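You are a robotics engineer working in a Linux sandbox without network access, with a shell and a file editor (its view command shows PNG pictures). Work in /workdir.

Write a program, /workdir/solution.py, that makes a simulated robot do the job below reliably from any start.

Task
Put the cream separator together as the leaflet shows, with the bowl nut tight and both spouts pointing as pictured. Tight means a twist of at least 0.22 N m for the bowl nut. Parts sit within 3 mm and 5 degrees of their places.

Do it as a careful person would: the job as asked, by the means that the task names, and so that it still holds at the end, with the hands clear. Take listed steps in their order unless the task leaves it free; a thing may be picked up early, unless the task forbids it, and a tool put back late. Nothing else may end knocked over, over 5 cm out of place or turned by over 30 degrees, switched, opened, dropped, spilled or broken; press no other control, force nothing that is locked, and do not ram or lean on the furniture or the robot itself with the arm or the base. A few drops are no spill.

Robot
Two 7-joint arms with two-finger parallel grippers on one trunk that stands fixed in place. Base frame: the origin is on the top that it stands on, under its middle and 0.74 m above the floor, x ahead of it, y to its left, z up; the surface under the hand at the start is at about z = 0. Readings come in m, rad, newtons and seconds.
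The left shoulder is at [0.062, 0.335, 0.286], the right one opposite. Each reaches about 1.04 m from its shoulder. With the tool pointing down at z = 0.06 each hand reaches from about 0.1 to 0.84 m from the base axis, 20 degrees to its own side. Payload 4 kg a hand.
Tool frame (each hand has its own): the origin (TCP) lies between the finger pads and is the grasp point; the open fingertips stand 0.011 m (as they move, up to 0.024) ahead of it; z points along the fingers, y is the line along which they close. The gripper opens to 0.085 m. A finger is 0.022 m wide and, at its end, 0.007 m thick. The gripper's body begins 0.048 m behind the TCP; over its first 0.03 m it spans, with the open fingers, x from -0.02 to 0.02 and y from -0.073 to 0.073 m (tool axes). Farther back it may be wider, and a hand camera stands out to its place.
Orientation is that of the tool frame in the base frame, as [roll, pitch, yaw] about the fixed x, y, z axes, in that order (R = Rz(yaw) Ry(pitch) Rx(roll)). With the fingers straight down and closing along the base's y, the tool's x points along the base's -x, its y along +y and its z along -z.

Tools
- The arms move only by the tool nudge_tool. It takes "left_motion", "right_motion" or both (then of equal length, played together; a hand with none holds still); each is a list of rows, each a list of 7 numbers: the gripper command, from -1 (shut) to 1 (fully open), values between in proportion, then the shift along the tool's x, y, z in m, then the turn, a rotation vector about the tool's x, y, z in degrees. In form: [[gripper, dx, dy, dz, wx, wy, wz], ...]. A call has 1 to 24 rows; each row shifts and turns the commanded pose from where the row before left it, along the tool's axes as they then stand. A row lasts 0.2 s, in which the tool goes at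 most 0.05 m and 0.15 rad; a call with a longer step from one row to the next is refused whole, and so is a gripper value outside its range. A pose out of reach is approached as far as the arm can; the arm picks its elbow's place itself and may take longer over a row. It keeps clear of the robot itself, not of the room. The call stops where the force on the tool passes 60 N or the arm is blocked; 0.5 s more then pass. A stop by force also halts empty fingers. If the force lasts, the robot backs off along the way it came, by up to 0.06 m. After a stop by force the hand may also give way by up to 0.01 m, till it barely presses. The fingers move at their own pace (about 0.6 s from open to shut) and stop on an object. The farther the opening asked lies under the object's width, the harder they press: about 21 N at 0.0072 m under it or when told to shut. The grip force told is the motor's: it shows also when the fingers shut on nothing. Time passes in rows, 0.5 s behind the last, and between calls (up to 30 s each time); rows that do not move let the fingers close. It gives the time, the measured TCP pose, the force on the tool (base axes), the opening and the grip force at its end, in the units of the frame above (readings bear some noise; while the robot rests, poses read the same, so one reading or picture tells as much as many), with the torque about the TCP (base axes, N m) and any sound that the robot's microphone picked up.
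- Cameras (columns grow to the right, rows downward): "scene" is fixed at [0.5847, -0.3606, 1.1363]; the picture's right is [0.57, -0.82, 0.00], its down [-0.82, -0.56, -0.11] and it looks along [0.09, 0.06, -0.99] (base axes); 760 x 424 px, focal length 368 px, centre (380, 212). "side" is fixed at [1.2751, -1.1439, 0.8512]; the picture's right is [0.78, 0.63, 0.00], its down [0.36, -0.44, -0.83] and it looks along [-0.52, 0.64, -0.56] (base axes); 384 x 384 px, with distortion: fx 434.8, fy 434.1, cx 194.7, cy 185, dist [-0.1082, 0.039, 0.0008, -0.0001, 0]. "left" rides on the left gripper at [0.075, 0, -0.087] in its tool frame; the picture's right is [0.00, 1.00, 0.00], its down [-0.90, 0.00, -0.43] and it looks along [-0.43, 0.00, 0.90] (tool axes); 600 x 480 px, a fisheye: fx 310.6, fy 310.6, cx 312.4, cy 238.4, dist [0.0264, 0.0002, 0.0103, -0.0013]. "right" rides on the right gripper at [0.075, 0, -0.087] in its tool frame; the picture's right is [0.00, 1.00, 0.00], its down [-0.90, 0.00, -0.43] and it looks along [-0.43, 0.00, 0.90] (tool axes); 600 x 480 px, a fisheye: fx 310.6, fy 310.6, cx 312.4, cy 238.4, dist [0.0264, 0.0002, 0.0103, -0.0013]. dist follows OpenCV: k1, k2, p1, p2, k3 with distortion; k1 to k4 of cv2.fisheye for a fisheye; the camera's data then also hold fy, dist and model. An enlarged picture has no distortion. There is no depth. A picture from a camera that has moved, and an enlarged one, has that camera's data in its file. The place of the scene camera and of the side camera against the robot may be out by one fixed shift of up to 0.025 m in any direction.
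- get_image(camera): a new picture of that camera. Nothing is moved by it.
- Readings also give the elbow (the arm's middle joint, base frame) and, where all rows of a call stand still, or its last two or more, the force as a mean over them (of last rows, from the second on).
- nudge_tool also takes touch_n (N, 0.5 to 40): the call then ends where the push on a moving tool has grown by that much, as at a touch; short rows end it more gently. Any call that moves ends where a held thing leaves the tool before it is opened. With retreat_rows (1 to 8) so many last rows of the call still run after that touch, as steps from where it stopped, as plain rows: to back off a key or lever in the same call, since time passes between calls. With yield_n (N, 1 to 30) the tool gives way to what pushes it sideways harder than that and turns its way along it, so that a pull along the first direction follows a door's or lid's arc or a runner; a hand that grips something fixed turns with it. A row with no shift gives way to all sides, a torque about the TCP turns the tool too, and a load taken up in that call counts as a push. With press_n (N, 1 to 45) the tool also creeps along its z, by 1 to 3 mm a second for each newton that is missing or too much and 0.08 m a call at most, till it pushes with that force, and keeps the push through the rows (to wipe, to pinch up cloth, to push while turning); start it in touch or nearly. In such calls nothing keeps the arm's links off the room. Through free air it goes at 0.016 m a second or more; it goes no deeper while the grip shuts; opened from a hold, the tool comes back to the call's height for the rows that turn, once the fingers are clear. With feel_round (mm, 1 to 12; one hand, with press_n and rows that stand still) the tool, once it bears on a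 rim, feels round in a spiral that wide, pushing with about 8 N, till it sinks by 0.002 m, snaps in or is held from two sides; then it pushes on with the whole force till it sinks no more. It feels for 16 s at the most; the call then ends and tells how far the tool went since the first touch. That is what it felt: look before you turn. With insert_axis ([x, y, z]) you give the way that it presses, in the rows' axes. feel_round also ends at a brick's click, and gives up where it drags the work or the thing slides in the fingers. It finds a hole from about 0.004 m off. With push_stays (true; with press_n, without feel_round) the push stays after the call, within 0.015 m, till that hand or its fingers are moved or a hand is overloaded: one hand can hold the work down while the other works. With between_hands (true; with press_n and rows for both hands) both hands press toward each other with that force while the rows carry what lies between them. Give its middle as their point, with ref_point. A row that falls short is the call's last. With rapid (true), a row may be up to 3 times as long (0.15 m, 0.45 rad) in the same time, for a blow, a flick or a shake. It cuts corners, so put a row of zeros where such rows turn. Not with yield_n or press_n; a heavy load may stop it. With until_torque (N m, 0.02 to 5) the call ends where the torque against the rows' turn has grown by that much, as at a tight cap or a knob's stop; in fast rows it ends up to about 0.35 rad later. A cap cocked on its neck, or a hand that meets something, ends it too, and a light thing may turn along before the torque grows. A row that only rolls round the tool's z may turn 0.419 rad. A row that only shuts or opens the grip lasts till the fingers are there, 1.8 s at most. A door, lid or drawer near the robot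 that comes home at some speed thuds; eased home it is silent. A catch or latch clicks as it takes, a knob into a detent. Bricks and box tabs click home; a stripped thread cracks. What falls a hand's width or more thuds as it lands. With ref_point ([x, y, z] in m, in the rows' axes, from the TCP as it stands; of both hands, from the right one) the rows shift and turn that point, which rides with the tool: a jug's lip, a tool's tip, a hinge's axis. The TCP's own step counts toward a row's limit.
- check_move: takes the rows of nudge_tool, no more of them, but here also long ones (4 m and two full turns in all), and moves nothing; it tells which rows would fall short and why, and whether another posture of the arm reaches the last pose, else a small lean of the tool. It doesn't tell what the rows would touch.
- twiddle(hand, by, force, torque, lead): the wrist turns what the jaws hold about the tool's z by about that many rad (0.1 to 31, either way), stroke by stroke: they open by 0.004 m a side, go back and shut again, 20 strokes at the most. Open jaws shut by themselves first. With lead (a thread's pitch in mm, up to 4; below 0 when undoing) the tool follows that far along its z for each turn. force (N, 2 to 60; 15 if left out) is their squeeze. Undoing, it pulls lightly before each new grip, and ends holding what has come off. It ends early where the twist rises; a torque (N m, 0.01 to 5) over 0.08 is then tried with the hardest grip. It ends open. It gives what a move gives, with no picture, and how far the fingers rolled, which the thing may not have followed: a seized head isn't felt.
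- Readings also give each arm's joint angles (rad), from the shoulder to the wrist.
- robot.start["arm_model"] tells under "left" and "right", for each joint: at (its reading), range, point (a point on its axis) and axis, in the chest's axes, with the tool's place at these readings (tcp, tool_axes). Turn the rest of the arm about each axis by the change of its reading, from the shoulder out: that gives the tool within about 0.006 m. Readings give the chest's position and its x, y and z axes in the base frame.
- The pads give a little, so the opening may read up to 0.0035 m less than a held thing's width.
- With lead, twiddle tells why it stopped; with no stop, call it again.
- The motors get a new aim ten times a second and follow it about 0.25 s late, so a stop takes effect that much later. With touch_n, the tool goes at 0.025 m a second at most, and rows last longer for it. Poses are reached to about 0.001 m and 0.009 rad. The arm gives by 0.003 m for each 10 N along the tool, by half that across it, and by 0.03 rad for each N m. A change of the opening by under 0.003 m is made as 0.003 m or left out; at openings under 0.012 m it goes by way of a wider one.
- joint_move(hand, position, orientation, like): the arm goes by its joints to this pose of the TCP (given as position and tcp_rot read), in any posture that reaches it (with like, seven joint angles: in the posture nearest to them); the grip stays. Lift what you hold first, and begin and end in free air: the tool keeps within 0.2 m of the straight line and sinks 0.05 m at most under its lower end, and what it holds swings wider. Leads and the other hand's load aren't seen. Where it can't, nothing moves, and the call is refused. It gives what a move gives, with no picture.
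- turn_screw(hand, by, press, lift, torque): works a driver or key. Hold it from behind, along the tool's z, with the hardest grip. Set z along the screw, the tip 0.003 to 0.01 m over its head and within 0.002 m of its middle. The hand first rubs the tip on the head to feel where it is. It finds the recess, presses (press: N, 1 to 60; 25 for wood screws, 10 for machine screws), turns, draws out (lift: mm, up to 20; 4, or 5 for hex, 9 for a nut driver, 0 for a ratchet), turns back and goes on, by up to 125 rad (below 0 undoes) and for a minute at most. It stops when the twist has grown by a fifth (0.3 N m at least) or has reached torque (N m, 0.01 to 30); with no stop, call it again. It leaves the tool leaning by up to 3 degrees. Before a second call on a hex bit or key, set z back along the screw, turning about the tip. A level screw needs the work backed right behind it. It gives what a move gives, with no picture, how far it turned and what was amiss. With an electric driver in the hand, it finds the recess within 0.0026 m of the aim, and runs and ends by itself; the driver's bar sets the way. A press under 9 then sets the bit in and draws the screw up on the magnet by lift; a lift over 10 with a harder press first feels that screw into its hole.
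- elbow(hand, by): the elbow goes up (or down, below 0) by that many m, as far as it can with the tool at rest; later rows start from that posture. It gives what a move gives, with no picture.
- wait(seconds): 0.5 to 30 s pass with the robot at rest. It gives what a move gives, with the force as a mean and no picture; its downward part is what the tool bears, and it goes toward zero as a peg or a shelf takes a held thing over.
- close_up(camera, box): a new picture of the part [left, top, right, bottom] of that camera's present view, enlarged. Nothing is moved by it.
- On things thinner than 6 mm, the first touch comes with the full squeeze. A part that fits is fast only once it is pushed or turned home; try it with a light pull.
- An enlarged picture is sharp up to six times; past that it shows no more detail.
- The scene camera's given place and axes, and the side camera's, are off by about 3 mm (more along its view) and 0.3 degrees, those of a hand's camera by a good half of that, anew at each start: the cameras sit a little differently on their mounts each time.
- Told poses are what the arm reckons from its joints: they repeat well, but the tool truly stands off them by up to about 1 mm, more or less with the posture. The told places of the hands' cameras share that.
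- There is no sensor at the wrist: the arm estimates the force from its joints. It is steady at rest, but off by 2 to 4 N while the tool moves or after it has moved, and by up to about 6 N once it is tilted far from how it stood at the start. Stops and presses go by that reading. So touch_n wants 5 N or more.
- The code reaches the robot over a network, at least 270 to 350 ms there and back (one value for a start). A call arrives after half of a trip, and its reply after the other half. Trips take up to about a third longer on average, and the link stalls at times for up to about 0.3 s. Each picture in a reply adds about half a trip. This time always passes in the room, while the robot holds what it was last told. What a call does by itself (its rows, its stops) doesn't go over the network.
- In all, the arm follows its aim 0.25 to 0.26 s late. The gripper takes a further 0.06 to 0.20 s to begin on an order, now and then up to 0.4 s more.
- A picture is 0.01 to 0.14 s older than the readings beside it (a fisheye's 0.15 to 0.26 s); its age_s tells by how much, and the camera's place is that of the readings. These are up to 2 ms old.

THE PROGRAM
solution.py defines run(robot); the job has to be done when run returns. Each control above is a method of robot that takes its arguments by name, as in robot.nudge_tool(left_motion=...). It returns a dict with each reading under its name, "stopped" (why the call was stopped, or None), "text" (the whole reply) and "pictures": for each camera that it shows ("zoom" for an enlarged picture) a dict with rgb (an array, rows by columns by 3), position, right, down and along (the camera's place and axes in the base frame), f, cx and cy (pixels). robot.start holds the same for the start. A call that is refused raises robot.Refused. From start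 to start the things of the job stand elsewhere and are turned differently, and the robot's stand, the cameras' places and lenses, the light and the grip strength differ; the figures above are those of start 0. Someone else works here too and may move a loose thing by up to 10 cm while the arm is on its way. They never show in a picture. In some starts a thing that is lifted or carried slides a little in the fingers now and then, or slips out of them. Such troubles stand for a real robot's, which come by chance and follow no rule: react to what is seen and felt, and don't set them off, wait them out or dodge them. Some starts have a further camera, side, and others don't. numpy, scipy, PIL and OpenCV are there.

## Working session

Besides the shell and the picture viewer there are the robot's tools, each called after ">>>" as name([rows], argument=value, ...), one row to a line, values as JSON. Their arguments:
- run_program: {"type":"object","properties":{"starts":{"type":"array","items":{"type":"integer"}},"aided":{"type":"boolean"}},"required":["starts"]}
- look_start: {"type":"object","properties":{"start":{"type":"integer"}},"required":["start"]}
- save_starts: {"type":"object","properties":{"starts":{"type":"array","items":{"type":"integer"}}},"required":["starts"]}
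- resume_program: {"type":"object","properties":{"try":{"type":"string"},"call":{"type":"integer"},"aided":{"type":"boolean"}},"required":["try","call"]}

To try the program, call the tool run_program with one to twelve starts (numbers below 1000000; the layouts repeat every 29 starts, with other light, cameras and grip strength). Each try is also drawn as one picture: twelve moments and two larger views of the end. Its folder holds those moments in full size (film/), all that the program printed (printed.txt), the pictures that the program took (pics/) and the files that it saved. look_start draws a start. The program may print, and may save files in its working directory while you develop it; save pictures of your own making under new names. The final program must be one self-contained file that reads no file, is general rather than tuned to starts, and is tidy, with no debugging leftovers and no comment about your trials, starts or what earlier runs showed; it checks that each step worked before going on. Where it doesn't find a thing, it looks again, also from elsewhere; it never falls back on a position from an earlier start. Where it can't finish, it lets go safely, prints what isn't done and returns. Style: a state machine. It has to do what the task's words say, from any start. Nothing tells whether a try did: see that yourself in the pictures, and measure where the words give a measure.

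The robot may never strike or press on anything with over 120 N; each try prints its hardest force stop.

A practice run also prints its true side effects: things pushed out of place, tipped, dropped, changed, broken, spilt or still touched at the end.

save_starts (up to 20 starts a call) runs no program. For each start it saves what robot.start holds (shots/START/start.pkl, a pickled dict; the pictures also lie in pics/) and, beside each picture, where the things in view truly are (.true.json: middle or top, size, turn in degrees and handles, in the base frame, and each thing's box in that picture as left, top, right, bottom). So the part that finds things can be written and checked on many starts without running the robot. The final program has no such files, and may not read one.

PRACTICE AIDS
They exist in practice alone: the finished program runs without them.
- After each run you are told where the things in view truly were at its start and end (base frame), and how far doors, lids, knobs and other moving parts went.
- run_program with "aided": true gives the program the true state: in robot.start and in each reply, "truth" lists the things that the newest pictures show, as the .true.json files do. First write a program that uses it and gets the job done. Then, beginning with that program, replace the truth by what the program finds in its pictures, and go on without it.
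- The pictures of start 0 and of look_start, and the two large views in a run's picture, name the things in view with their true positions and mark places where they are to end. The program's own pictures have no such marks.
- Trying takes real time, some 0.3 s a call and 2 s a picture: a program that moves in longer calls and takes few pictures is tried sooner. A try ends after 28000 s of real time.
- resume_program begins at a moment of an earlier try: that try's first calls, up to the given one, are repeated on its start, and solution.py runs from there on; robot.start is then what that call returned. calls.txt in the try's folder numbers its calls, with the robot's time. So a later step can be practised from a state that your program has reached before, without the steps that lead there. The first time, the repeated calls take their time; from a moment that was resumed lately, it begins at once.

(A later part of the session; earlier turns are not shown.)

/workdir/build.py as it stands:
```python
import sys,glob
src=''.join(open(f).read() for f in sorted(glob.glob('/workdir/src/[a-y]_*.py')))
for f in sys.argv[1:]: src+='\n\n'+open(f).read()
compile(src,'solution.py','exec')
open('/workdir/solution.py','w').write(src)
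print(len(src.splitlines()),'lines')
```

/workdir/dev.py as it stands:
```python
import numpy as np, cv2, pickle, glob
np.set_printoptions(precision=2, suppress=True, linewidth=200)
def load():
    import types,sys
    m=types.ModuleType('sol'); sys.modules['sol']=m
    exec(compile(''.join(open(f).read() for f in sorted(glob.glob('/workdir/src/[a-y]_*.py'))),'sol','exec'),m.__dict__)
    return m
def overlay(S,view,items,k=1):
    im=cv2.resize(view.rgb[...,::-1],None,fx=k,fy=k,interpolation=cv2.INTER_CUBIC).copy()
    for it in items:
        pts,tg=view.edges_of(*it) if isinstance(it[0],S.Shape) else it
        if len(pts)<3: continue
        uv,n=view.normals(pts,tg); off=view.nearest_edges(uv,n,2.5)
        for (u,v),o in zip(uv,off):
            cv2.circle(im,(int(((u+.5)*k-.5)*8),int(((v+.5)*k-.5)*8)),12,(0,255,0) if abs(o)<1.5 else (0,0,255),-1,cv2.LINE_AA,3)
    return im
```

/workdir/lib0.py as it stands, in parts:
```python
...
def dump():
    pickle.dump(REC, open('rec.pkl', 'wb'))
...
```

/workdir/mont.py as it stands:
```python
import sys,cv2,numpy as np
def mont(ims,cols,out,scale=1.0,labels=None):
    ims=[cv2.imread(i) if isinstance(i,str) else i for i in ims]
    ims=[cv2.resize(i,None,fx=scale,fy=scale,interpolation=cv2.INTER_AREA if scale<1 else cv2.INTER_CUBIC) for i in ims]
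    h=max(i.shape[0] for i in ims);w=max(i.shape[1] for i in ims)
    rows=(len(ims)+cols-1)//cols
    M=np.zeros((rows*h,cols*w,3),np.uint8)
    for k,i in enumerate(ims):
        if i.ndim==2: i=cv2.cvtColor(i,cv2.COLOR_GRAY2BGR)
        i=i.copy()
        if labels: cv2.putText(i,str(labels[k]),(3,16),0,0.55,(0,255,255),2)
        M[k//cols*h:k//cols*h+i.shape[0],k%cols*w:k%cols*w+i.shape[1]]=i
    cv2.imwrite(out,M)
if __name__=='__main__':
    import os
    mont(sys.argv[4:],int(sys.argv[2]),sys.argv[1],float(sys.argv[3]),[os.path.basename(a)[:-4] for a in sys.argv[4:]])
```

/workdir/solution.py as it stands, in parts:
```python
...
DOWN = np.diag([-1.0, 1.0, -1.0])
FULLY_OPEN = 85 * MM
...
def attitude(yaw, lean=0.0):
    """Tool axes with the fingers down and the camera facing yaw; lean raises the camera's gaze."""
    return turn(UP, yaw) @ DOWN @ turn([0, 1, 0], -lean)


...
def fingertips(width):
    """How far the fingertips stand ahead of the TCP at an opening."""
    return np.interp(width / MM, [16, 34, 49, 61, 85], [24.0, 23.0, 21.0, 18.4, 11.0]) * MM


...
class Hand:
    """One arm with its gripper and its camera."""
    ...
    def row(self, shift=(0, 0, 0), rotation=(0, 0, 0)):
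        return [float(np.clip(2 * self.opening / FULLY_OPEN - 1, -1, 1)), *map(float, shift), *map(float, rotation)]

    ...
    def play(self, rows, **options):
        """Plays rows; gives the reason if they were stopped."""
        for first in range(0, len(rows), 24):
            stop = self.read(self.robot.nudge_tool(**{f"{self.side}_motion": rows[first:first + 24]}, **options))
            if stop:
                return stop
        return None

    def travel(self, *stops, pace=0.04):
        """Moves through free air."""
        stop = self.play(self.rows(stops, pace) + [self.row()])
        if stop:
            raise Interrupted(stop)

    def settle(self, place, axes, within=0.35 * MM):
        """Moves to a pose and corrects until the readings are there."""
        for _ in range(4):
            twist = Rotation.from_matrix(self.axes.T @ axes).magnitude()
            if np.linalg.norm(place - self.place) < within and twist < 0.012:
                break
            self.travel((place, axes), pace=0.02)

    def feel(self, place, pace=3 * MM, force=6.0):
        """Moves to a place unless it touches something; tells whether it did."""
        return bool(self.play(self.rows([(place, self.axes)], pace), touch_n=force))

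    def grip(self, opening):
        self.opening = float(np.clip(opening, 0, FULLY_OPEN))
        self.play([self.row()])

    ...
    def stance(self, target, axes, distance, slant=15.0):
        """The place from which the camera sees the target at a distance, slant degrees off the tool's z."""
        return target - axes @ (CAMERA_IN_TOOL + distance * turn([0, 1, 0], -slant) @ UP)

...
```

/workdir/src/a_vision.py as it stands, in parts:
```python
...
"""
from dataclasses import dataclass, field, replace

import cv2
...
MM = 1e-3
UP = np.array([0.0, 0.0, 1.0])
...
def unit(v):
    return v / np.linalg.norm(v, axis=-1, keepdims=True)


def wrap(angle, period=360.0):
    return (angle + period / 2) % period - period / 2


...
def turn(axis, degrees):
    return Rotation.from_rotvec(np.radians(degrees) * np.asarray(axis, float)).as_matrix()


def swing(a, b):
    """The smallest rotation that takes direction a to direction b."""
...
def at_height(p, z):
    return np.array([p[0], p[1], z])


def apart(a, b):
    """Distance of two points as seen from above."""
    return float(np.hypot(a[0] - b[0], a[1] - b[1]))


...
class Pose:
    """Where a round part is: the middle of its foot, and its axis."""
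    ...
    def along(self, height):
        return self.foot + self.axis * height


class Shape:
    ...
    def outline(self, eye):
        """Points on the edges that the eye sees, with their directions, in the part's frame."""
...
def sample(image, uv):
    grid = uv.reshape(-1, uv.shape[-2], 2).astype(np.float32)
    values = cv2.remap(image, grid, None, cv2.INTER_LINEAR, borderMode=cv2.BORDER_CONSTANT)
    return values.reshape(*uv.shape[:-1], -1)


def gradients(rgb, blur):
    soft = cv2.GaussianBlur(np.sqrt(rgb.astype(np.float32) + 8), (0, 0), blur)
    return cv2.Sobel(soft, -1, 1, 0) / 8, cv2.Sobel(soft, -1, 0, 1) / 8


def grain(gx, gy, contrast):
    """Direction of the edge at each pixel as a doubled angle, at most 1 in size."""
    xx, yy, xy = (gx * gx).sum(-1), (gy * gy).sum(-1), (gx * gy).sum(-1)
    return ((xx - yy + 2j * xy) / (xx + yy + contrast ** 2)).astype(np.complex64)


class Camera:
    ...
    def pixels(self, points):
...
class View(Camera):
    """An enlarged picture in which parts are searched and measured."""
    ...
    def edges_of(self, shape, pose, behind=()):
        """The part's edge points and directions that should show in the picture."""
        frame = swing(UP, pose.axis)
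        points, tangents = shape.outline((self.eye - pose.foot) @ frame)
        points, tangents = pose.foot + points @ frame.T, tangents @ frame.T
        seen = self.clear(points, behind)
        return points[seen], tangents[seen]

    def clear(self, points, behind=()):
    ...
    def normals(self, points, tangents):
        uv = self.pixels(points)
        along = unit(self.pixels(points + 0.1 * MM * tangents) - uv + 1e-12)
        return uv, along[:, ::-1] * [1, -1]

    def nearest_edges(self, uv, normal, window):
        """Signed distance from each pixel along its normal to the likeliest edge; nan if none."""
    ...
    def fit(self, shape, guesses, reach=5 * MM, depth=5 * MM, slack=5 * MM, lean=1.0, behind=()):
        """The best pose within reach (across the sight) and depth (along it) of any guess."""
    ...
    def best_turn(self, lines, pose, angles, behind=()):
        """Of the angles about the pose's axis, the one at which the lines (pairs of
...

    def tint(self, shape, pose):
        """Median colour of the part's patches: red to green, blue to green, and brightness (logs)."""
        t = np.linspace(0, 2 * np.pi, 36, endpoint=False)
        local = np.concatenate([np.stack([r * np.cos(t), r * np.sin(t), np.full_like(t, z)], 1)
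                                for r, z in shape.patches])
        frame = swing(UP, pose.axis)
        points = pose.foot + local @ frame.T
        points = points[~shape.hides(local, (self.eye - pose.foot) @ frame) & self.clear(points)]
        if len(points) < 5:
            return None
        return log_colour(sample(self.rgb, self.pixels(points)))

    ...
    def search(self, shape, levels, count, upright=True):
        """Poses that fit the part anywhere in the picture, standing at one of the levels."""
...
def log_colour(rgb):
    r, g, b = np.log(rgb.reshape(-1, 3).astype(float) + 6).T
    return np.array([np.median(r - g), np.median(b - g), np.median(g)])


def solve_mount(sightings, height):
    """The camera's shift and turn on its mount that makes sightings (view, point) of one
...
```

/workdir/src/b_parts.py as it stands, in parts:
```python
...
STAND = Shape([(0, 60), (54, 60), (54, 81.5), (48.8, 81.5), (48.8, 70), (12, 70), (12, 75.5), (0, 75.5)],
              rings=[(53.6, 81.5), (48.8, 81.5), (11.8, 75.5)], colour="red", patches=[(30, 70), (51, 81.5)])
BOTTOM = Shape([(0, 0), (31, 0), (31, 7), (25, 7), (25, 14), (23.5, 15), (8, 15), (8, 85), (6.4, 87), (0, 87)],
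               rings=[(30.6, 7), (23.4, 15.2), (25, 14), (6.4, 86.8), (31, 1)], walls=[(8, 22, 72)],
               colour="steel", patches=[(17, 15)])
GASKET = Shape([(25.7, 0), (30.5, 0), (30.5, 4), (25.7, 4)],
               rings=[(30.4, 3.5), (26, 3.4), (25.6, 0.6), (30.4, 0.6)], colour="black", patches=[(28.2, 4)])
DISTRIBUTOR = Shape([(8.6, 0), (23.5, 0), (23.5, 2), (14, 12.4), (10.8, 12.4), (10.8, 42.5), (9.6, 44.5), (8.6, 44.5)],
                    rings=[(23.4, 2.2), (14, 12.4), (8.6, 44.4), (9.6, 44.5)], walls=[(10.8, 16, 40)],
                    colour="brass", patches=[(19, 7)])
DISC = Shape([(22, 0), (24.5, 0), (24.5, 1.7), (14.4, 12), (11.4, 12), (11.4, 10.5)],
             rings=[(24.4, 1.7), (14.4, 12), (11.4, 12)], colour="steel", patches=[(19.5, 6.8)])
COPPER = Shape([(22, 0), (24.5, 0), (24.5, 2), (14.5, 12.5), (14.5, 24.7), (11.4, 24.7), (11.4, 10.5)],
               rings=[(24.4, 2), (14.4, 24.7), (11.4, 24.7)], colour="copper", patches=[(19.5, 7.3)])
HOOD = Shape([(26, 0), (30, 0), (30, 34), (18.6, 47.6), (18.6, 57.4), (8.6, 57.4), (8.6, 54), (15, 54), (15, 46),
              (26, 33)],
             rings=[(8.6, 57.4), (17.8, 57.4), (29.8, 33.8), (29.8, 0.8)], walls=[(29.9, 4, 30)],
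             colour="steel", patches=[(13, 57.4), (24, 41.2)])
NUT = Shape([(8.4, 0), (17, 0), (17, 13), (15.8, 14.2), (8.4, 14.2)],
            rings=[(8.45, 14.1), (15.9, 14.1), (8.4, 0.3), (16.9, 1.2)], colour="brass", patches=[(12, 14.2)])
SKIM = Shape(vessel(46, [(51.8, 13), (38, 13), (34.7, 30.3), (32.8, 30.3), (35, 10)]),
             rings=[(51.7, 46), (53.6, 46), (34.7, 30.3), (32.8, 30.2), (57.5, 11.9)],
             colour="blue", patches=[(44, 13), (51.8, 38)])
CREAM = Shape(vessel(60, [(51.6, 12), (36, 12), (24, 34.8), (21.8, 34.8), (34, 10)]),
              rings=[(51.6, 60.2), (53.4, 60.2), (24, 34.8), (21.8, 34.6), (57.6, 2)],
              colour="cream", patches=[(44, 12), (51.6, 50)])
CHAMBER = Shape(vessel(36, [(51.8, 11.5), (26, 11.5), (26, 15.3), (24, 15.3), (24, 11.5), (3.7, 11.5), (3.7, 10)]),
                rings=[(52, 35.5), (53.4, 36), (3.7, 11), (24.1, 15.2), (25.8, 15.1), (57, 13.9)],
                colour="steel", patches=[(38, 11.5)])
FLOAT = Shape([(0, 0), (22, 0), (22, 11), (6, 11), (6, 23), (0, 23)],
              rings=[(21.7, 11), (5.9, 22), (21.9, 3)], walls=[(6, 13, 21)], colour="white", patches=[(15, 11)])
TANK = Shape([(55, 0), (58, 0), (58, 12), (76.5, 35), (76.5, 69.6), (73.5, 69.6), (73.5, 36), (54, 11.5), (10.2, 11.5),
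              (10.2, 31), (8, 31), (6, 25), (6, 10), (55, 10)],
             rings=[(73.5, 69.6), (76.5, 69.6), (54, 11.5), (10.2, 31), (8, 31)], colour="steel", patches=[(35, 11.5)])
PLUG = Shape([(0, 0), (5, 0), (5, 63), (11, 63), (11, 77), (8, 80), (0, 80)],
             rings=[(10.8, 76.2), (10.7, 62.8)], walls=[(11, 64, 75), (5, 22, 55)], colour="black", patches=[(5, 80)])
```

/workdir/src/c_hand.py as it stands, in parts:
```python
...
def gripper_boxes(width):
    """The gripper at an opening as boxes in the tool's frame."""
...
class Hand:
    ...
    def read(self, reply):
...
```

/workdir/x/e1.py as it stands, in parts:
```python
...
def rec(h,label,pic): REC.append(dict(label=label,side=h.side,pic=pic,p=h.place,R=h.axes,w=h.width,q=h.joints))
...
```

```bash
cd /workdir && cat >> src/b_parts.py <<'EOF'

# Straight edges of the stand's base plate, with its front (away from the crank) along x.
PLATE = np.array([[(61.7, -62, 7), (61.7, 62, 7)], [(56, 67.8, 7), (-78, 67.8, 7)], [(56, -67.8, 7), (-78, -67.8, 7)],
                  [(-84, -62, 7), (-84, -45, 7)], [(-84, 62, 7), (-84, 45, 7)]]) * MM
GEARS = np.array([(x, y, 100) for x in (-55, -70, -85) for y in (-42, -20, 0, 20, 42)]
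                 + [(x, y, 95) for x in (-95, -120, -150) for y in (-45, 0, 45)]) * MM
TUBE = np.array([(62, 0, 20.5), (104, 0, 14.5)]) * MM
TUBE_RADIUS = 7.1 * MM


def tube_edges(eye):
    """The two sides of a spout's tube as the eye sees them, with the tube along x."""
    side = unit(np.cross(TUBE[1] - TUBE[0], eye - TUBE[0])) * TUBE_RADIUS
    return np.array([TUBE + side, TUBE - side])


COLOURS = {
    "red": lambda red, blue, light: red > 0.45,
    "copper": lambda red, blue, light: red > 0.35 and blue < -0.3,
    "brass": lambda red, blue, light: blue < -0.25,
    "steel": lambda red, blue, light: red < 0.45 and blue > -0.7,
    "white": lambda red, blue, light: red < 0.4 and blue > -0.5 and light > 4.2,
    "cream": lambda red, blue, light: red < 0.4 and blue < -0.1,
    "blue": lambda red, blue, light: blue > red + 0.1,
    "black": lambda red, blue, light: red < 0.45 and blue > -0.6 and light < 4.9,
}


@dataclass(frozen=True)
class Step:
    """One picture of the leaflet. Heights are those of the part's foot above the table, in mm."""
    name: str
    shape: Shape
    seat: float             # where it ends
    gate: float = 0.0       # where it begins to fit closely
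    guide: Shape = STAND    # what it is centred on
    width: float = 0.0      # thickness between the pads
    tips: float = 0.0       # height of the fingertips above its foot
    wall: float = 0.0       # radius of the wall, for a part that is taken by its wall
    lean: float = 0.0       # degrees by which the hand leans to pass the bowl's post
    tube: float = None      # degrees from the stand's front to the spout's tube


BASE = Step("stand", STAND, 0)
STEPS = [
    Step("bowl bottom", BOTTOM, 75.5, 96, width=16, tips=28),
    Step("gasket", GASKET, 82.5, 91, width=61, tips=-3, lean=30),
    Step("distributor", DISTRIBUTOR, 90.5, 163, width=21.6, tips=17),
    *[Step(f"cone disc {n + 1}", DISC, 93 + 3 * n, 125, width=49, tips=-3) for n in range(6)],
    Step("top disc", COPPER, 111, 125, width=29, tips=14.5),
    Step("hood", HOOD, 86.5, 125, width=60, tips=18),
    Step("bowl nut", NUT, 144, 163, width=34, tips=3),
    Step("skim milk spout", SKIM, 71.5, 82, width=2, tips=34, wall=52.7, tube=-55),
    Step("cream spout", CREAM, 107.5, 118, SKIM, width=2, tips=42, wall=52.5, tube=55),
    Step("float chamber", CHAMBER, 157.5, 168, CREAM, width=2, tips=19, wall=52.7),
    Step("float", FLOAT, 169, 174, CHAMBER, width=12, tips=13),
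    Step("tank", TANK, 183.5, 194, CHAMBER, width=3, tips=46, wall=75),
    Step("plug", PLUG, 195, 215, TANK, width=22, tips=60),
]
EOF
python3 - <<'EOF'
s=open('/workdir/src/a_vision.py').read()
s=s.replace('''    def tint(self, shape, pose):''','''    def square_turn(self, centre, axes, radius):
        """Angle (degrees, from the first axis) of the square within the radius of a point,
        in the plane of the first two axes, and how clearly it shows (0 to 1)."""
        x, y = np.meshgrid(*[np.linspace(-radius, radius, 64)] * 2)
        patch = sample(self.rgb, self.pixels(centre + np.dstack([x, y]) @ axes[:, :2].T))
        gx, gy = gradients(patch, 1.3)
        edges = (grain(gx, gy, 0.5) ** 2)[np.hypot(x, y) < radius * 0.95]
        total = edges.sum()
        return float(np.degrees(np.angle(total)) / 4), float(abs(total) / np.abs(edges).sum())

    def tint(self, shape, pose):''')
open('/workdir/src/a_vision.py','w').write(s)
EOF
cat > src/d_table.py <<'EOF'


# ------------------------------------------------------------------- table

LEVELS = np.array([0.0, 10.0, 22.5]) * MM   # the table, the trays, the pegs
SHAPES = {step.shape: sum(other.shape is step.shape for other in STEPS) or 1 for step in [BASE, *STEPS]}


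@dataclass(eq=False)
class Part:
    """A part that has been seen. Its turn is the bearing of a spout's tube or of the stand's front."""
    shape: Shape
    pose: Pose
    turn: float = 0.0

    @property
    def middle(self):
        return self.pose.along(self.shape.height / 2)

    @property
    def extent(self):
        """Radius about its axis within which all of it lies."""
        return TUBE[1, 0] + TUBE_RADIUS if self.shape in (SKIM, CREAM) else self.shape.radius

    def points(self):
        """Points all over it."""
        t = np.linspace(0, 2 * np.pi, int(12 + 600 * self.shape.radius), endpoint=False)
        rings = [np.stack([r * np.cos(t), r * np.sin(t), np.full_like(t, z)], 1) for r, z in self.shape.section]
        if self.shape is STAND:
            rings.append(GEARS)
        if self.shape in (SKIM, CREAM):
            rings += [np.linspace(*TUBE, 8) + np.array([0.003, y, TUBE_RADIUS]) for y in (-TUBE_RADIUS, TUBE_RADIUS)]
        return self.pose.foot + np.vstack(rings) @ (swing(UP, self.pose.axis) @ turn(UP, self.turn)).T


def credit(view, shape, pose):
    """How well a picture bears out a part at a pose: its edges' support, less for a wrong colour
    and for a part that shows only in part."""
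    frame = swing(UP, pose.axis)
    points = pose.foot + shape.outline((view.eye - pose.foot) @ frame)[0] @ frame.T
    tint = view.tint(shape, pose)
    coloured = tint is not None and COLOURS[shape.colour](*tint)
    return pose.support * min(1.0, view.clear(points).mean() + 0.25) * (1.0 if coloured else 0.6)


def measure_turn(view, part, behind=()):
    """Measures the bearing of a spout's tube or of the stand's front; tells whether it showed."""
    lines = PLATE if part.shape is STAND else tube_edges
    behind = [(part.shape, part.pose), *behind]
    rough, _ = view.best_turn(lines, part.pose, np.arange(0, 360, 1.5), behind)
    angle, share = view.best_turn(lines, part.pose, rough + np.arange(-3, 3.1, 0.25), behind)
    if share > 0.3:
        part.turn = wrap(angle)
    return share > 0.3


def recognise(views, wanted, known):
    """The wanted parts (shape: count) that the pictures show, clear of the known ones and of each other."""
    candidates = []
    for shape, count in wanted.items():
        for view in views:
            for pose in view.search(shape, LEVELS[:1] if shape is STAND else LEVELS, 2 + min(count, 6)):
                candidates.append((credit(view, shape, pose), Part(shape, pose), view))
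    found = []
    for merit, part, view in sorted(candidates, key=lambda c: -c[0]):
        taken = sum(other.shape is part.shape for other in found)
        free = all(apart(part.middle, other.middle) > 0.75 * max(part.shape.radius, other.shape.radius) + 5 * MM
                   for other in [*known, *found])
        if merit > 0.5 and free and taken < wanted[part.shape]:
            if part.shape in (STAND, SKIM, CREAM):
                measure_turn(view, part)
            found.append(part)
    return found


def clearance(points, place, axes, opening):
    """The least gap between the points and a gripper that comes straight down to a pose."""
    points = points[np.hypot(*(points - place)[:, :2].T) < 0.16]
    gaps = [1.0]
    for drop in np.arange(0, 0.081, 0.02):
        local = (points - place - drop * UP) @ axes
        for low, high in gripper_boxes(opening):
            outside = np.maximum(low - local, local - high)
            gap = np.linalg.norm(np.maximum(outside, 0), axis=1) + np.minimum(outside.max(1), 0)
            gaps.append(gap.min(initial=1.0))
    return min(gaps)


def headroom(points, start, end, radius):
    """The height above which something of this radius, under a gripper, passes from start to end."""
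    way = (end - start)[:2]
    share = np.clip((points - start)[:, :2] @ way / max(way @ way, 1e-9), 0, 1)
    off = np.linalg.norm((points - start)[:, :2] - share[:, None] * way, axis=1)
    return float(np.max(points[:, 2] - 1.5 * np.maximum(off - radius, 0), initial=0.04))
EOF
cat > t8.py <<'EOF'
from dev import *; import time,sys
S=load(); names={s.shape:s.name[:6] for s in [S.BASE,*S.STEPS]}
for d in sys.argv[1:]:
    R=[r for r in pickle.load(open(f'runs/{d}/rec.pkl','rb')) if r['label']=='survey']
    t=time.time(); vs=[S.View(r['pic'],np.zeros(6)) for r in R]
    F=S.recognise(vs,S.SHAPES,[])
    print(d,len(F),'%.0fs'%(time.time()-t),' | '.join('%s %s %.2f %.0f'%(names[p.shape],(p.pose.foot*1e3).round().astype(int),p.pose.support,p.turn) for p in F))
EOF
python3 t8.py 013_start13 013_start10 & python3 t8.py 013_start4 013_start7; wait
```

```text
013_start4 19 47s cone d [ 590 -491   22] 0.99 0 | distri [ 506 -487   10] 0.98 0 | tank [474 162  10] 0.98 0 | cone d [ 670 -573   23] 0.95 0 | cone d [ 674 -496   23] 0.95 0 | cone d [ 667 -651   22] 0.95 0 | cone d [ 586 -569   22] 0.93 0 | cone d [ 582 -647   22] 0.93 0 | top di [ 594 -413   22] 0.92 0 | hood [ 501 -565    9] 0.87 0 | plug [ 497 -643   10] 0.86 0 | bowl b [ 509 -409    9] 0.82 0 | bowl n [ 598 -334   10] 0.79 0 | cream  [653 183   9] 0.79 -94 | gasket [ 681 -340   23] 0.79 0 | float [ 678 -417   10] 0.79 0 | stand [ 544 -187    0] 0.78 1 | skim m [652 -22   8] 0.73 138 | float  [456 -24  10] 0.72 0
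013_start7 19 48s distri [ 494 -491   11] 0.99 0 | cone d [ 579 -491   23] 0.98 0 | cone d [ 664 -492   23] 0.96 0 | tank [476 155   9] 0.96 0 | top di [ 579 -413   23] 0.96 0 | cone d [ 664 -569   23] 0.95 0 | cone d [ 579 -569   23] 0.94 0 | cone d [ 578 -647   23] 0.93 0 | cone d [ 664 -648   23] 0.93 0 | stand [ 534 -190   -1] 0.88 -0 | bowl b [ 494 -413   11] 0.84 0 | hood [ 493 -569   10] 0.84 0 | plug [ 493 -647   10] 0.83 0 | gasket [ 664 -336   23] 0.78 0 | bowl n [ 579 -335   10] 0.76 0 | cream  [654 188   9] 0.76 -93 | float [ 664 -413   10] 0.76 0 | float  [470 -32   9] 0.70 0 | skim m [666 -18   9] 0.65 142
013_start13 19 47s distri [ 498 -490   11] 0.99 0 | cone d [ 583 -492   23] 0.98 0 | tank [463 177   9] 0.98 0 | cone d [ 668 -493   23] 0.95 0 | cone d [ 668 -570   23] 0.94 0 | cone d [ 581 -647   23] 0.92 0 | top di [ 585 -414   23] 0.92 0 | cone d [ 583 -569   23] 0.91 0 | cone d [ 667 -649   23] 0.89 0 | bowl b [ 499 -412   11] 0.84 0 | plug [ 496 -646   10] 0.80 0 | stand [ 541 -193   -1] 0.79 179 | float [ 670 -415   10] 0.79 0 | cream  [642 193   9] 0.77 -96 | hood [ 497 -568   11] 0.76 0 | bowl n [ 585 -336   10] 0.75 0 | gasket [ 670 -337   23] 0.85 0 | float  [440  -8  10] 0.67 0 | skim m [637 -12   8] 0.66 137
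013_start10 19 47s cone d [ 585 -564   23] 0.99 0 | cone d [ 590 -487   23] 0.98 0 | cone d [ 675 -492   23] 0.96 0 | cone d [ 669 -570   23] 0.96 0 | tank [460 178   8] 0.96 0 | distri [ 506 -480   10] 0.92 0 | cone d [ 579 -642   22] 0.90 0 | top di [ 596 -409   22] 0.90 0 | hood [ 500 -558    9] 0.90 0 | cone d [ 664 -648   22] 0.88 0 | bowl b [ 512 -403    9] 0.82 0 | bowl n [ 602 -330   10] 0.78 0 | stand [ 546 -190    0] 0.76 -0 | cream  [639 194   8] 0.76 -96 | gasket [ 686 -336   22] 0.88 0 | float [ 680 -414    9] 0.68 0 | plug [ 492 -635    0] 0.66 0 | float  [437  -8   9] 0.65 0 | skim m [633 -12   7] 0.60 136
```

```bash
cd /workdir && python3 - <<'EOF'
s=open('/workdir/src/d_table.py').read()
s=s.replace('''    rough, _ = view.best_turn(lines, part.pose, np.arange(0, 360, 1.5), behind)
''','''    rough, _ = view.best_turn(lines, part.pose, np.arange(0, 360, 1.5), behind)
    if part.shape is STAND:
        back = np.linspace((-76, -55, 7), (-76, 55, 7), 12) * MM
        rough = max((rough, rough + 180), key=lambda angle: log_colour(
            sample(view.rgb, view.pixels(part.pose.foot + back @ turn(UP, angle).T)))[0])
''')
open('/workdir/src/d_table.py','w').write(s)
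s=open('/workdir/src/a_vision.py').read()
s=s.replace("from dataclasses import dataclass, field, replace\n","from collections import Counter\nfrom dataclasses import dataclass, field, replace\nfrom enum import Enum, auto\n")
open('/workdir/src/a_vision.py','w').write(s)
EOF
cat > src/e_job.py <<'EOF'


# ----------------------------------------------------------- state machine

PARKS = {"right": (np.array([0.48, -0.50, 0.36]), attitude(135)), "left": (np.array([0.40, 0.40, 0.36]), attitude(135))}
SHOULDERS = {"right": np.array([0.062, -0.335, 0.286]), "left": np.array([0.062, 0.335, 0.286])}
POSTURES = {"right": [0.53, 0.33, 1.13, 1.45, -0.3, 1.55, -2.56], "left": [0.36, 0.66, -0.38, 0.99, 0.23, 1.53, 2.46]}
SURVEY = [("right", -0.62), ("right", -0.41), ("right", -0.19), ("left", 0.0), ("left", 0.21)]
YAW_RANGE = (15, 275)


class State(Enum):
    PREPARE = auto()
    SURVEY = auto()
    CALIBRATE = auto()
    CHOOSE = auto()
    LOCATE = auto()
    SEARCH = auto()
    GRASP = auto()
    KEY = auto()
    CARRY = auto()
    ALIGN = auto()
    INSERT = auto()
    TIGHTEN = auto()
    RELEASE = auto()
    VERIFY = auto()
    GIVE_UP = auto()
    FINISH = auto()
    END = auto()


@dataclass
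class Grasp:
    """How a hand takes a part, and the yaw that it will have at the stand."""
    hand: Hand
    yaw: float
    side: int
    final_yaw: float


def reaches(hand, place, axes):
    wrist = place - 0.31 * axes[:, 2]
    return np.linalg.norm(wrist - SHOULDERS[hand.side]) < 0.72


class Assembly:
    def __init__(self, robot):
        self.robot = robot
        self.right, self.left = Hand(robot, "right"), Hand(robot, "left")
        self.hand = self.right
        self.loose, self.built = [], []
        self.index = 0
        self.tries = Counter()
        self.part = self.grasp = self.held = None
        self.key = None

    def run(self):
        state = State.PREPARE
        while state is not State.END:
            self.tries[state] += 1
            state = getattr(self, state.name.lower())()

    # -- what is where

    @property
    def step(self):
        return STEPS[self.index]

    @property
    def stand(self):
        return self.built[0]

    def obstacles(self, but=None):
        return np.vstack([part.points() for part in self.built + self.loose if part is not but] + [np.zeros((1, 3))])

    def seat_of(self, step, height=None):
        """The place of a part's foot on the stand, or at a height above the table."""
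        guide_step, guide = next((s, p) for s, p in zip([BASE, *STEPS], self.built) if s.shape is step.guide)
        return guide.pose.foot + UP * ((step.seat if height is None else height) - guide_step.seat) * MM

    def held_pose(self):
        hand = self.hand
        return Pose(hand.place + hand.axes @ self.held.foot, hand.axes @ self.held.axis, self.held.support)

    # -- moving about

    def use(self, hand):
        if hand is not self.hand:
            self.fly(*PARKS[self.hand.side])
            self.hand = hand

    def fly(self, place, axes):
        """Takes the working hand to a pose, over everything on the way."""
        hand, radius = self.hand, 0.055
        hang = 0.03
        if self.held is not None:
            foot = self.held_pose().foot
            hang = max(hang, hand.place[2] - foot[2])
            radius = max(radius, apart(foot, hand.place) + self.part.extent + 0.01)
        level = headroom(self.obstacles(self.part if self.held else None), hand.place, place, radius) + hang + 0.015
        stops = [(at_height(hand.place, level), hand.axes)] if hand.place[2] < level else []
        stops += [(at_height(place, level), axes)] if place[2] < level else []
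        hand.travel(*stops, (place, axes), pace=0.04 if self.held is None else 0.025)

    def look_at(self, part, yaw, distance=None):
        """A picture of a part from above."""
        axes = attitude(yaw)
        top = part.pose.along(part.shape.height)
        place = self.hand.stance(top, axes, distance or max(0.14, 2.0 * part.extent))
        place[2] = max(place[2], headroom(self.obstacles(), place, place, 0.055) + 0.035)
        self.fly(place, axes)
        return self.hand.view(part.middle, 1.1 * np.hypot(part.extent, part.shape.height / 3) + 0.008)

    def grasp_pose(self, pose, yaw, side):
        """The pose of the TCP for taking the present step's part, which is at a pose."""
        step, axes = self.step, attitude(yaw, self.step.lean)
        tips = pose.along(step.tips * MM) + side * step.wall * MM * axes[:, 1]
        return tips - fingertips(step.width * MM) * axes[:, 2], axes

    def plan(self, part):
        """The grasp with the most room that an arm can bring to the stand."""
        step, others, options = self.step, self.obstacles(part), []
        seat = self.seat_of(step)
        above = Pose(at_height(seat, max(p.pose.foot[2] + p.shape.height for p in self.built) + 0.02))
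        for hand in (self.right, self.left):
            for yaw in range(YAW_RANGE[0], YAW_RANGE[1] + 1, 13):
                for side in (1, -1) if step.wall else (0,):
                    place, axes = self.grasp_pose(part.pose, yaw, side)
                    if not reaches(hand, place + 0.08 * UP, axes):
                        continue
                    finals = [yaw] if step.tube is None else \
                        yaw + wrap(self.stand.turn + step.tube - part.turn) + np.array([-360, 0, 360])
                    room = clearance(others, place, axes, (step.width + 16) * MM)
                    for final in finals:
                        if YAW_RANGE[0] <= final <= YAW_RANGE[1] and reaches(hand, *self.grasp_pose(above, final, side)):
                            merit = min(room, 0.012) - 0.004 * (hand is self.left) - 2e-5 * abs(final - 180)
                            options.append((merit, Grasp(hand, yaw, side, final)))
        return max(options, key=lambda option: option[0], default=(0, None))[1]

    # -- states

    def prepare(self):
        for hand in (self.right, self.left):
            hand.travel((at_height(hand.place, max(hand.place[2], 0.40)), hand.axes))
            place, _ = PARKS[hand.side]
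            if abs(hand.joints[6] - POSTURES[hand.side][6]) > 2:
                hand.read(self.robot.joint_move(hand=hand.side, position=at_height(place, 0.40).tolist(),
                                                orientation=[np.pi, 0, np.pi], like=POSTURES[hand.side]))
        self.left.travel(PARKS["left"])
        return State.SURVEY

    def survey(self):
        views = []
        for side, y in SURVEY:
            self.use(self.right if side == "right" else self.left)
            self.hand.travel((self.hand.stance(np.array([0.55, y, 0]), attitude(90), 0.42, 5), attitude(90)))
            views += [self.hand.view(np.array([x, y, 0.02]), 0.17) for x in (0.45, 0.65)]
        found = recognise(views, SHAPES, [])
        self.built = [part for part in found if part.shape is STAND]
        self.loose = [part for part in found if part.shape is not STAND]
        return State.CALIBRATE if self.built else State.GIVE_UP

    def calibrate(self):
        self.use(self.right)
        stand, sightings = self.stand, []
        for yaw, distance in ((20, 0.18), (110, 0.18), (190, 0.29), (270, 0.18)):
            view = self.look_at(stand, yaw, distance)
            pose = view.fit(STAND, [stand.pose], reach=0.01, lean=0.3)
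            sightings.append((view, pose.along(STAND.height)))
        change, misfit = solve_mount(sightings, STAND.height)
        self.right.mount += change
        view = self.look_at(stand, 270, 0.2)
        view = self.hand.view(stand.middle, 0.115)
        stand.pose = view.fit(STAND, [stand.pose], reach=0.01, lean=0.3)
        measure_turn(view, stand)
        note('mount', self.right.mount * 1e3, misfit * 1e3, 'stand', stand.pose.foot * 1e3, stand.turn)
        return State.CHOOSE

    def choose(self):
        if self.index == len(STEPS):
            return State.FINISH
        parts = [part for part in self.loose if part.shape is self.step.shape]
        if not parts:
            return State.SEARCH
        self.part = min(parts, key=lambda part: apart(part.pose.foot, self.stand.pose.foot))
        return State.LOCATE

    def locate(self):
        step, part = self.step, self.part
        self.grasp = grasp = self.plan(part)
        if grasp is None:
            return State.GIVE_UP
        self.use(grasp.hand)
        hand = self.hand
        hand.opening = FULLY_OPEN
        place, axes = self.grasp_pose(part.pose, grasp.yaw, grasp.side)
        self.fly(place + UP * (part.shape.height - step.tips * MM + 0.03 + 0.6 * step.wall * MM), axes)
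        view = hand.view(part.middle, 1.1 * np.hypot(part.extent, part.shape.height / 3) + 0.012)
        pose = view.fit(part.shape, [part.pose], reach=0.012, depth=0.012, lean=2.0)
        note('located', step.name, hand.side, grasp.yaw, grasp.side, grasp.final_yaw, (pose.foot - part.pose.foot) * 1e3, pose.foot * 1e3, pose.tilt, pose.support)
        if credit(view, part.shape, pose) < 0.45:
            return State.SEARCH
        part.pose = pose
        if step.tube is not None:
            measure_turn(view, part)
        return State.GRASP

    def search(self):
        return State.GIVE_UP

    def grasp_(self):
        step, part, hand = self.step, self.part, self.hand
        place, axes = self.grasp_pose(part.pose, self.grasp.yaw, self.grasp.side)
        hand.opening = min((step.width + 16) * MM, FULLY_OPEN)
        above = place + UP * (part.shape.height - step.tips * MM + 0.012)
        hand.travel((above, axes))
        hand.settle(above, axes, 0.6 * MM)
        if hand.feel(place, 4 * MM):
            note('touched', hand.reply['stopped'], (hand.place - place) * 1e3)
            return State.GIVE_UP
        hand.settle(place, axes, 0.6 * MM)
        hand.grip(0)
        note('gripped', hand.width * 1e3, (hand.place - place) * 1e3, hand.force)
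        if abs(hand.width - step.width * MM) > 5 * MM:
            return State.GIVE_UP
        centred = (part.pose.foot - hand.place) @ hand.axes
        centred[1] = -self.grasp.side * step.wall * MM
        self.held = Pose(centred, part.pose.axis @ hand.axes)
        self.key = part.turn - hand.yaw
        self.loose.remove(part)
        hand.travel((hand.place + 0.03 * UP, hand.axes), pace=0.008)
        return State.KEY if part.shape is BOTTOM else State.CARRY

    def key_(self):
        hand, other = self.right, self.left
        self.fly(at_height(hand.place, 0.26), hand.axes)
        hand.travel((np.array([0.52, -0.30, 0.30]), attitude(90, 40)))
        pose = self.held_pose()
        axes = attitude(270, 62)
        other.travel((other.stance(pose.foot, axes, 0.19, 5), axes))
        view = other.view(pose.foot, 0.045)
        pose = view.fit(BOTTOM, [pose], reach=0.01, depth=0.008)
        frame = swing(hand.axes @ -UP, pose.axis) @ hand.axes @ DOWN
        self.key, clear = view.square_turn(pose.foot, frame, 8 * MM)
        note('key', self.key, clear, pose.support, other.joints, hand.joints)
        other.travel(PARKS["left"])
        self.grasp.final_yaw = 180 + wrap(self.stand.turn - self.key, 90)
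        hand.travel((hand.place, attitude(135)))
        return State.CARRY

    def pose_for(self, foot):
        """The pose of the TCP that puts the held part upright, with its foot at a place."""
        axes = attitude(self.grasp.final_yaw, self.step.lean)
        axes = swing(axes @ self.held.axis, UP) @ axes
        return foot - axes @ self.held.foot, axes

    def hover(self):
        """Height (mm) at which the held part's foot is just clear of what it goes over."""
        step = self.step
        if step.guide is STAND and step.shape is not BOTTOM:
            return 170.0
        return step.gate + 7

    def carry(self):
        step, hand = self.step, self.hand
        if step.tube is not None:
            self.grasp.final_yaw += wrap(self.stand.turn + step.tube - self.key - self.grasp.final_yaw)
        guide = next(part for part in self.built if part.shape is step.guide)
        place, axes = self.pose_for(self.seat_of(step, self.hover()))
        top = guide.pose.along(guide.shape.height)
        if step.wall:
            place = at_height(hand.stance(top, axes, 0.2, 6), place[2] + 0.02)
        self.fly(place, axes)
        view = hand.view(top, guide.shape.radius + 0.012)
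        behind = [(part.shape, part.pose) for part in self.built if part is not guide] + [(step.shape, self.held_pose())]
        pose = view.fit(guide.shape, [guide.pose], lean=0.5, behind=behind)
        note('guide', (pose.foot - guide.pose.foot) * 1e3, pose.support)
        if pose.support > 0.5:
            guide.pose = pose
        return State.ALIGN

    def align(self):
        step, hand = self.step, self.hand
        place, axes = self.pose_for(self.seat_of(step, self.hover()))
        hand.travel((at_height(place, hand.place[2]), axes), (place, axes), pace=0.02)
        guess = self.held_pose()
        view = hand.view(guess.along(step.shape.height / 2), 1.15 * np.hypot(step.shape.radius, step.shape.height / 3) + 0.005)
        pose = view.fit(step.shape, [guess], reach=0.006, depth=0.005, slack=2 * MM, lean=3.0)
        note('held', ((pose.foot - guess.foot) @ hand.axes) * 1e3, pose.tilt, pose.support, hand.width * 1e3)
        if pose.support < 0.4:
            return State.GIVE_UP
        self.held = Pose((pose.foot - hand.place) @ hand.axes, pose.axis @ hand.axes, pose.support)
        hand.settle(*self.pose_for(self.seat_of(step, self.hover())))
        return State.INSERT

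    def insert(self):
        step, hand = self.step, self.hand
        touched = False
        if self.hover() > step.gate + 12:
            gate = self.pose_for(self.seat_of(step, step.gate + 5))
            touched = hand.feel(gate[0], 4 * MM)
            if not touched:
                hand.settle(*gate)
        if not touched:
            touched = hand.feel(self.pose_for(self.seat_of(step, step.seat - 8))[0], 1.5 * MM)
        miss = self.held_pose().foot - self.seat_of(step)
        note('inserted', touched, miss * 1e3, hand.force, hand.torque)
        if miss[2] > 8 * MM and step.shape is BOTTOM:
            hand.play([hand.row()] * 4, press_n=10, feel_round=3)
            note('felt', hand.reply['text'][:400], (self.held_pose().foot - self.seat_of(step)) * 1e3)
        return State.TIGHTEN if step.shape is NUT else State.RELEASE

    def tighten(self):
        hand = self.hand
        for _ in range(3):
            hand.read(self.robot.twiddle(hand=hand.side, by=31, lead=2.0, torque=0.3))
            note('twiddle', hand.reply['text'], (self.held_pose().foot - self.seat_of(self.step)) * 1e3)
            if hand.reply['stopped']: break
        return State.RELEASE

    def release(self):
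        step, hand, part = self.step, self.hand, self.part
        hand.grip((step.width + 11) * MM)
        part.pose = Pose(self.seat_of(step))
        self.held = None
        self.built.append(part)
        rise = headroom(self.obstacles(), hand.place, hand.place, 0.055) + 0.04 - hand.place[2]
        hand.travel((hand.place + max(rise, 0.02) * UP, hand.axes), pace=0.012)
        hand.opening = FULLY_OPEN
        return State.VERIFY

    def verify(self):
        step, part = self.step, self.part
        self.use(self.right)
        view = self.look_at(part, np.clip(self.hand.yaw, 60, 240))
        pose = view.fit(part.shape, [part.pose], reach=0.008, depth=0.012, lean=5.0, behind=[(p.shape, p.pose) for p in self.built[1:2] if p is not part])
        if step.tube is not None:
            part.pose, old = pose, part.pose
            measure_turn(view, part)
            part.pose = old
        note('verify', step.name, (pose.foot - part.pose.foot) * 1e3, pose.tilt, pose.support, part.turn)
        part.pose = pose
        self.index += 1
        return State.CHOOSE

    def give_up(self):
        print("Not done:", ", ".join(step.name for step in STEPS[self.index:]))
        return State.END

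    def finish(self):
        self.fly(*PARKS[self.hand.side])
        return State.END


def run(robot):
    Assembly(robot).run()
EOF
python3 - <<'EOF'
s=open('/workdir/src/e_job.py').read()
s=s.replace("    GRASP = auto()\n    KEY = auto()","    PICK = auto()\n    READ_SOCKET = auto()").replace("State.GRASP","State.PICK").replace("State.KEY","State.READ_SOCKET").replace("def grasp_(self)","def pick(self)").replace("def key_(self)","def read_socket(self)")
open('/workdir/src/e_job.py','w').write(s)
EOF
cat > x/debug.py <<'EOF'
import os, pickle, sys
np.set_printoptions(precision=2, suppress=True, linewidth=250)
_log = open('log.txt', 'w'); _JOB = []; _N = [0]; _CALLS = [0]
def note(*a):
    s = ' '.join('%.2f' % x if isinstance(x, float) else str(x) for x in a)
    _log.write('[%d] %s\n' % (_CALLS[0], s)); _log.flush()
_fit = View.fit
def _spy(view, shape, guesses, *a, **k):
    pose = _fit(view, shape, guesses, *a, **k)
    who = sys._getframe(1).f_code.co_name
    if who != 'search' or sys._getframe(1).f_locals.get('self') is not view:
        os.makedirs('ov', exist_ok=True)
        im = view.rgb[..., ::-1].copy()
        pts, tg = view.edges_of(shape, pose, k.get('behind', ()))
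        if len(pts) > 2:
            uv, n = view.normals(pts, tg); off = view.nearest_edges(uv, n, 2.5)
            for (u, v), o in zip(uv, off):
                cv2.circle(im, (int(u * 8), int(v * 8)), 12, (0, 255, 0) if abs(o) < 1.8 else (0, 0, 255), -1, cv2.LINE_AA, 3)
        name = 'ov/%03d_%s_%d' % (_N[0], who, _JOB[0].index); _N[0] += 1
        cv2.imwrite(name + '.jpg', im)
        sn = next(n for n, s in globals().items() if s is shape)
        pic = {**view.source, 'rgb': cv2.imencode('.png', view.rgb)[1]}
        h = _JOB[0].hand
        pickle.dump(dict(pic=pic, mount=view.mount, shape=sn, guesses=[(g.foot, g.axis) for g in guesses], pose=(pose.foot, pose.axis), support=pose.support,
                         hand=(h.place, h.axes, h.width), kw={a: b for a, b in k.items() if a != 'behind'},
                         behind=[(next(n for n, s in globals().items() if s is sh), p.foot, p.axis) for sh, p in k.get('behind', ())]), open(name + '.pkl', 'wb'))
    return pose
View.fit = _spy
_vinit = View.__init__
def _vi(self, picture, mount, *a, **k):
    _vinit(self, picture, mount, *a, **k); self.source, self.mount = picture, mount.copy()
View.__init__ = _vi
class _Robot:
    def __init__(s, r): s._r = r; s.start = r.start; s.Refused = r.Refused
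    def __getattr__(s, n):
        f = getattr(s._r, n)
        def g(**k):
            _CALLS[0] += 1
            r = f(**k)
            t = r.get('text', '')
            if r.get('stopped') and 'touch' not in str(r['stopped']): note('   STOP', n, r['stopped'])
            for w in ('thud', 'click', 'crack', 'sound', 'short', 'reach'):
                if w in t and n != 'twiddle':
                    i = t.index(w); note('   TEXT', n, t[max(0, i - 80):i + 100].replace('\n', ' ')); break
            return r
        return g
def _trace(name):
    f = getattr(Assembly, name)
    def g(self):
        _JOB[:] = [self]
        n = _CALLS[0]; nxt = f(self)
        _log.write('[%d-%d] %s(%d) -> %s\n' % (n, _CALLS[0], name, self.index, nxt.name)) if VERBOSE else None
        return nxt
    setattr(Assembly, name, g)
VERBOSE = True
for _s in State:
    if _s is not State.END: _trace(_s.name.lower())
def run(robot):
    Assembly(_Robot(robot)).run()
EOF
python3 build.py x/debug.py; python3 -m pyflakes solution.py 2>&1 | head
```

```text
1179 lines
python3.13: No module named pyflakes
```

>>> run_program(starts=[1])

```text
start 1: the program crashed; ended at 160 s after 68 calls; force stops 0; side effects: none; picture: runs/014_start1/film.png
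truly, at the start (base frame, m): separator stand middle [0.5, -0.19, 0.048], turned 90.0 degrees; bowl bottom middle [0.48, -0.402, 0.054], turned 86.0 degrees; bowl gasket middle [0.654, -0.335, 0.024], turned 86.0 degrees; milk distributor middle [0.475, -0.48, 0.032], turned 86.0 degrees; cone disc middle [0.555, -0.563, 0.029], turned 86.0 degrees; cone disc middle [0.55, -0.641, 0.029], turned 86.0 degrees; cone disc middle [0.56, -0.485, 0.029], turned 86.0 degrees; cone disc middle [0.635, -0.646, 0.029], turned 86.0 degrees; cone disc middle [0.64, -0.568, 0.029], turned 86.0 degrees; cone disc middle [0.645, -0.491, 0.029], turned 86.0 degrees; copper top disc middle [0.565, -0.407, 0.035], turned 86.0 degrees; bowl hood middle [0.47, -0.558, 0.039], turned 86.0 degrees; skim milk spout middle [0.619, 0.003, 0.033], turned 143.0 degrees; cream spout middle [0.623, 0.168, 0.04], turned -90.0 degrees; float chamber middle [0.443, -0.029, 0.028], turned 95.0 degrees; milk float middle [0.649, -0.413, 0.022], turned 86.0 degrees
truly, at the end (base frame, m): separator stand middle [0.5, -0.19, 0.048], turned 90.0 degrees; bowl bottom middle [0.543, -0.19, 0.12], turned 88.0 degrees; bowl gasket middle [0.654, -0.335, 0.024], turned 86.0 degrees; milk distributor middle [0.475, -0.481, 0.032], turned 86.0 degrees; cone disc middle [0.554, -0.564, 0.029], turned 87.0 degrees; cone disc middle [0.55, -0.641, 0.029], turned 87.0 degrees; cone disc middle [0.559, -0.486, 0.029], turned 86.0 degrees; cone disc middle [0.634, -0.647, 0.029], turned 86.0 degrees; cone disc middle [0.639, -0.569, 0.029], turned 86.0 degrees; cone disc middle [0.644, -0.491, 0.029], turned 86.0 degrees; copper top disc middle [0.564, -0.408, 0.035], turned 86.0 degrees; bowl hood middle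 [0.47, -0.558, 0.039], turned 87.0 degrees; skim milk spout middle [0.619, 0.003, 0.033], turned 143.0 degrees; cream spout middle [0.623, 0.168, 0.04], turned -90.0 degrees; float chamber middle [0.443, -0.029, 0.028], turned 95.0 degrees; milk float middle [0.649, -0.413, 0.022], turned 87.0 degrees
Traceback (most recent call last):
  File "solution.py", line 1179, in run
    Assembly(_Robot(robot)).run()
    ~~~~~~~~~~~~~~~~~~~~~~~~~~~^^
  File "solution.py", line 823, in run
    state = getattr(self, state.name.lower())()
  File "solution.py", line 1171, in g
    n = _CALLS[0]; nxt = f(self)
                         ~^^^^^^
  File "solution.py", line 993, in pick
    hand.travel((hand.place + 0.03 * UP, hand.axes), pace=0.008)
    ~~~~~~~~~~~^^^^^^^^^^^^^^^^^^^^^^^^^^^^^^^^^^^^^^^^^^^^^^^^^
  File "solution.py", line 623, in travel
    raise Interrupted(stop)
<run_path>.Interrupted: stopped in row 4 (right hand): the held thing left the tool; the commanded pose is now the measured one
```

```bash
cd /workdir && cat runs/014_start1/log.txt; ls runs/014_start1 runs/014_start1/ov; python3 mont.py v/a.png 4 0.7 $(ls runs/014_start1/ov/*.jpg | tail -n 8)
```

```text
[2]    TEXT nudge_tool as far as the arm can: row 3 (row 3: joint 6 at its end (1 is at the shoulder); short by 0.006 m and 0.0 rad) right_position: [0.4529, -0.4326, 0.4003] right_tcp_rot: [3.141, -0.00
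[0-3] prepare(0) -> SURVEY
[3-19] survey(0) -> CALIBRATE
[31] mount [ 1.44  1.81  0.29  1.21 -1.09 -0.19] 0.27 stand [ 541.51 -188.65   -0.15] 0.00
[19-31] calibrate(0) -> CHOOSE
[31-31] choose(0) -> LOCATE
[33] located bowl bottom right 184 0 184 [0.01 1.75 0.64] [ 479.08 -400.99   10.57] 0.20 0.79
[31-33] locate(0) -> PICK
[37] gripped 15.70 [-0.36  0.04  0.53] [ 1.4 -1.9  0.3]
[33-38] pick(0) -> READ_SOCKET
[42] key -7.74 0.86 0.63 [ 0.64  0.62  0.23  1.38 -1.37  1.04 -1.36] [-0.06  0.52  0.47  1.47 -0.81  1.62 -0.91]
[38-44] read_socket(0) -> CARRY
[46] guide [ 0.38 -0.06  0.1 ] 0.78
[44-46] carry(0) -> ALIGN
[48] held [ 0.04 -0.73  2.22] 0.44 0.80 15.70
[46-52] align(0) -> INSERT
[53]    STOP nudge_tool stopped in row 21 (right hand): the force on the tool changed by as much as was asked; the commanded pose now lies on the row's line, as far along as the tool got
[53] inserted True [ 0.09 -0.23  1.01] [-0.3 -1.7 -2.5] [0.14 0.05 0.04]
[52-53] insert(0) -> RELEASE
[53-55] release(0) -> VERIFY
[57] verify bowl bottom [ 0.02 -0.25  0.95] 0.26 0.78 0.00
[55-57] verify(1) -> CHOOSE
[57-57] choose(1) -> LOCATE
[58]    TEXT nudge_tool  far as the arm can: row 10 (row 10: joint 6 at its end (1 is at the shoulder); short by 0.009 m and 0.052 rad) right joints allow a turn about the tool's z of: [2.269, -3.84] ches
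[59] located gasket right 132 0 132 [-0.07  1.19  0.09] [ 653.27 -333.2    22.14] 0.53 0.81
[57-59] locate(1) -> PICK
[67] gripped 60.80 [-1.14 -0.24 -1.08] [-0.3 -1.8 -0.4]
[68]    STOP nudge_tool stopped in row 4 (right hand): the held thing left the tool; the commanded pose is now the measured one
runs/014_start1:
calls.txt
film
film.png
log.txt
ov
pics
printed.txt
solution.py

runs/014_start1/ov:
000_calibrate_0.jpg
000_calibrate_0.pkl
001_calibrate_0.jpg
001_calibrate_0.pkl
002_calibrate_0.jpg
002_calibrate_0.pkl
003_calibrate_0.jpg
003_calibrate_0.pkl
004_calibrate_0.jpg
004_calibrate_0.pkl
005_locate_0.jpg
005_locate_0.pkl
006_read_socket_0.jpg
006_read_socket_0.pkl
007_carry_0.jpg
007_carry_0.pkl
008_align_0.jpg
008_align_0.pkl
009_verify_0.jpg
009_verify_0.pkl
010_locate_1.jpg
010_locate_1.pkl
```

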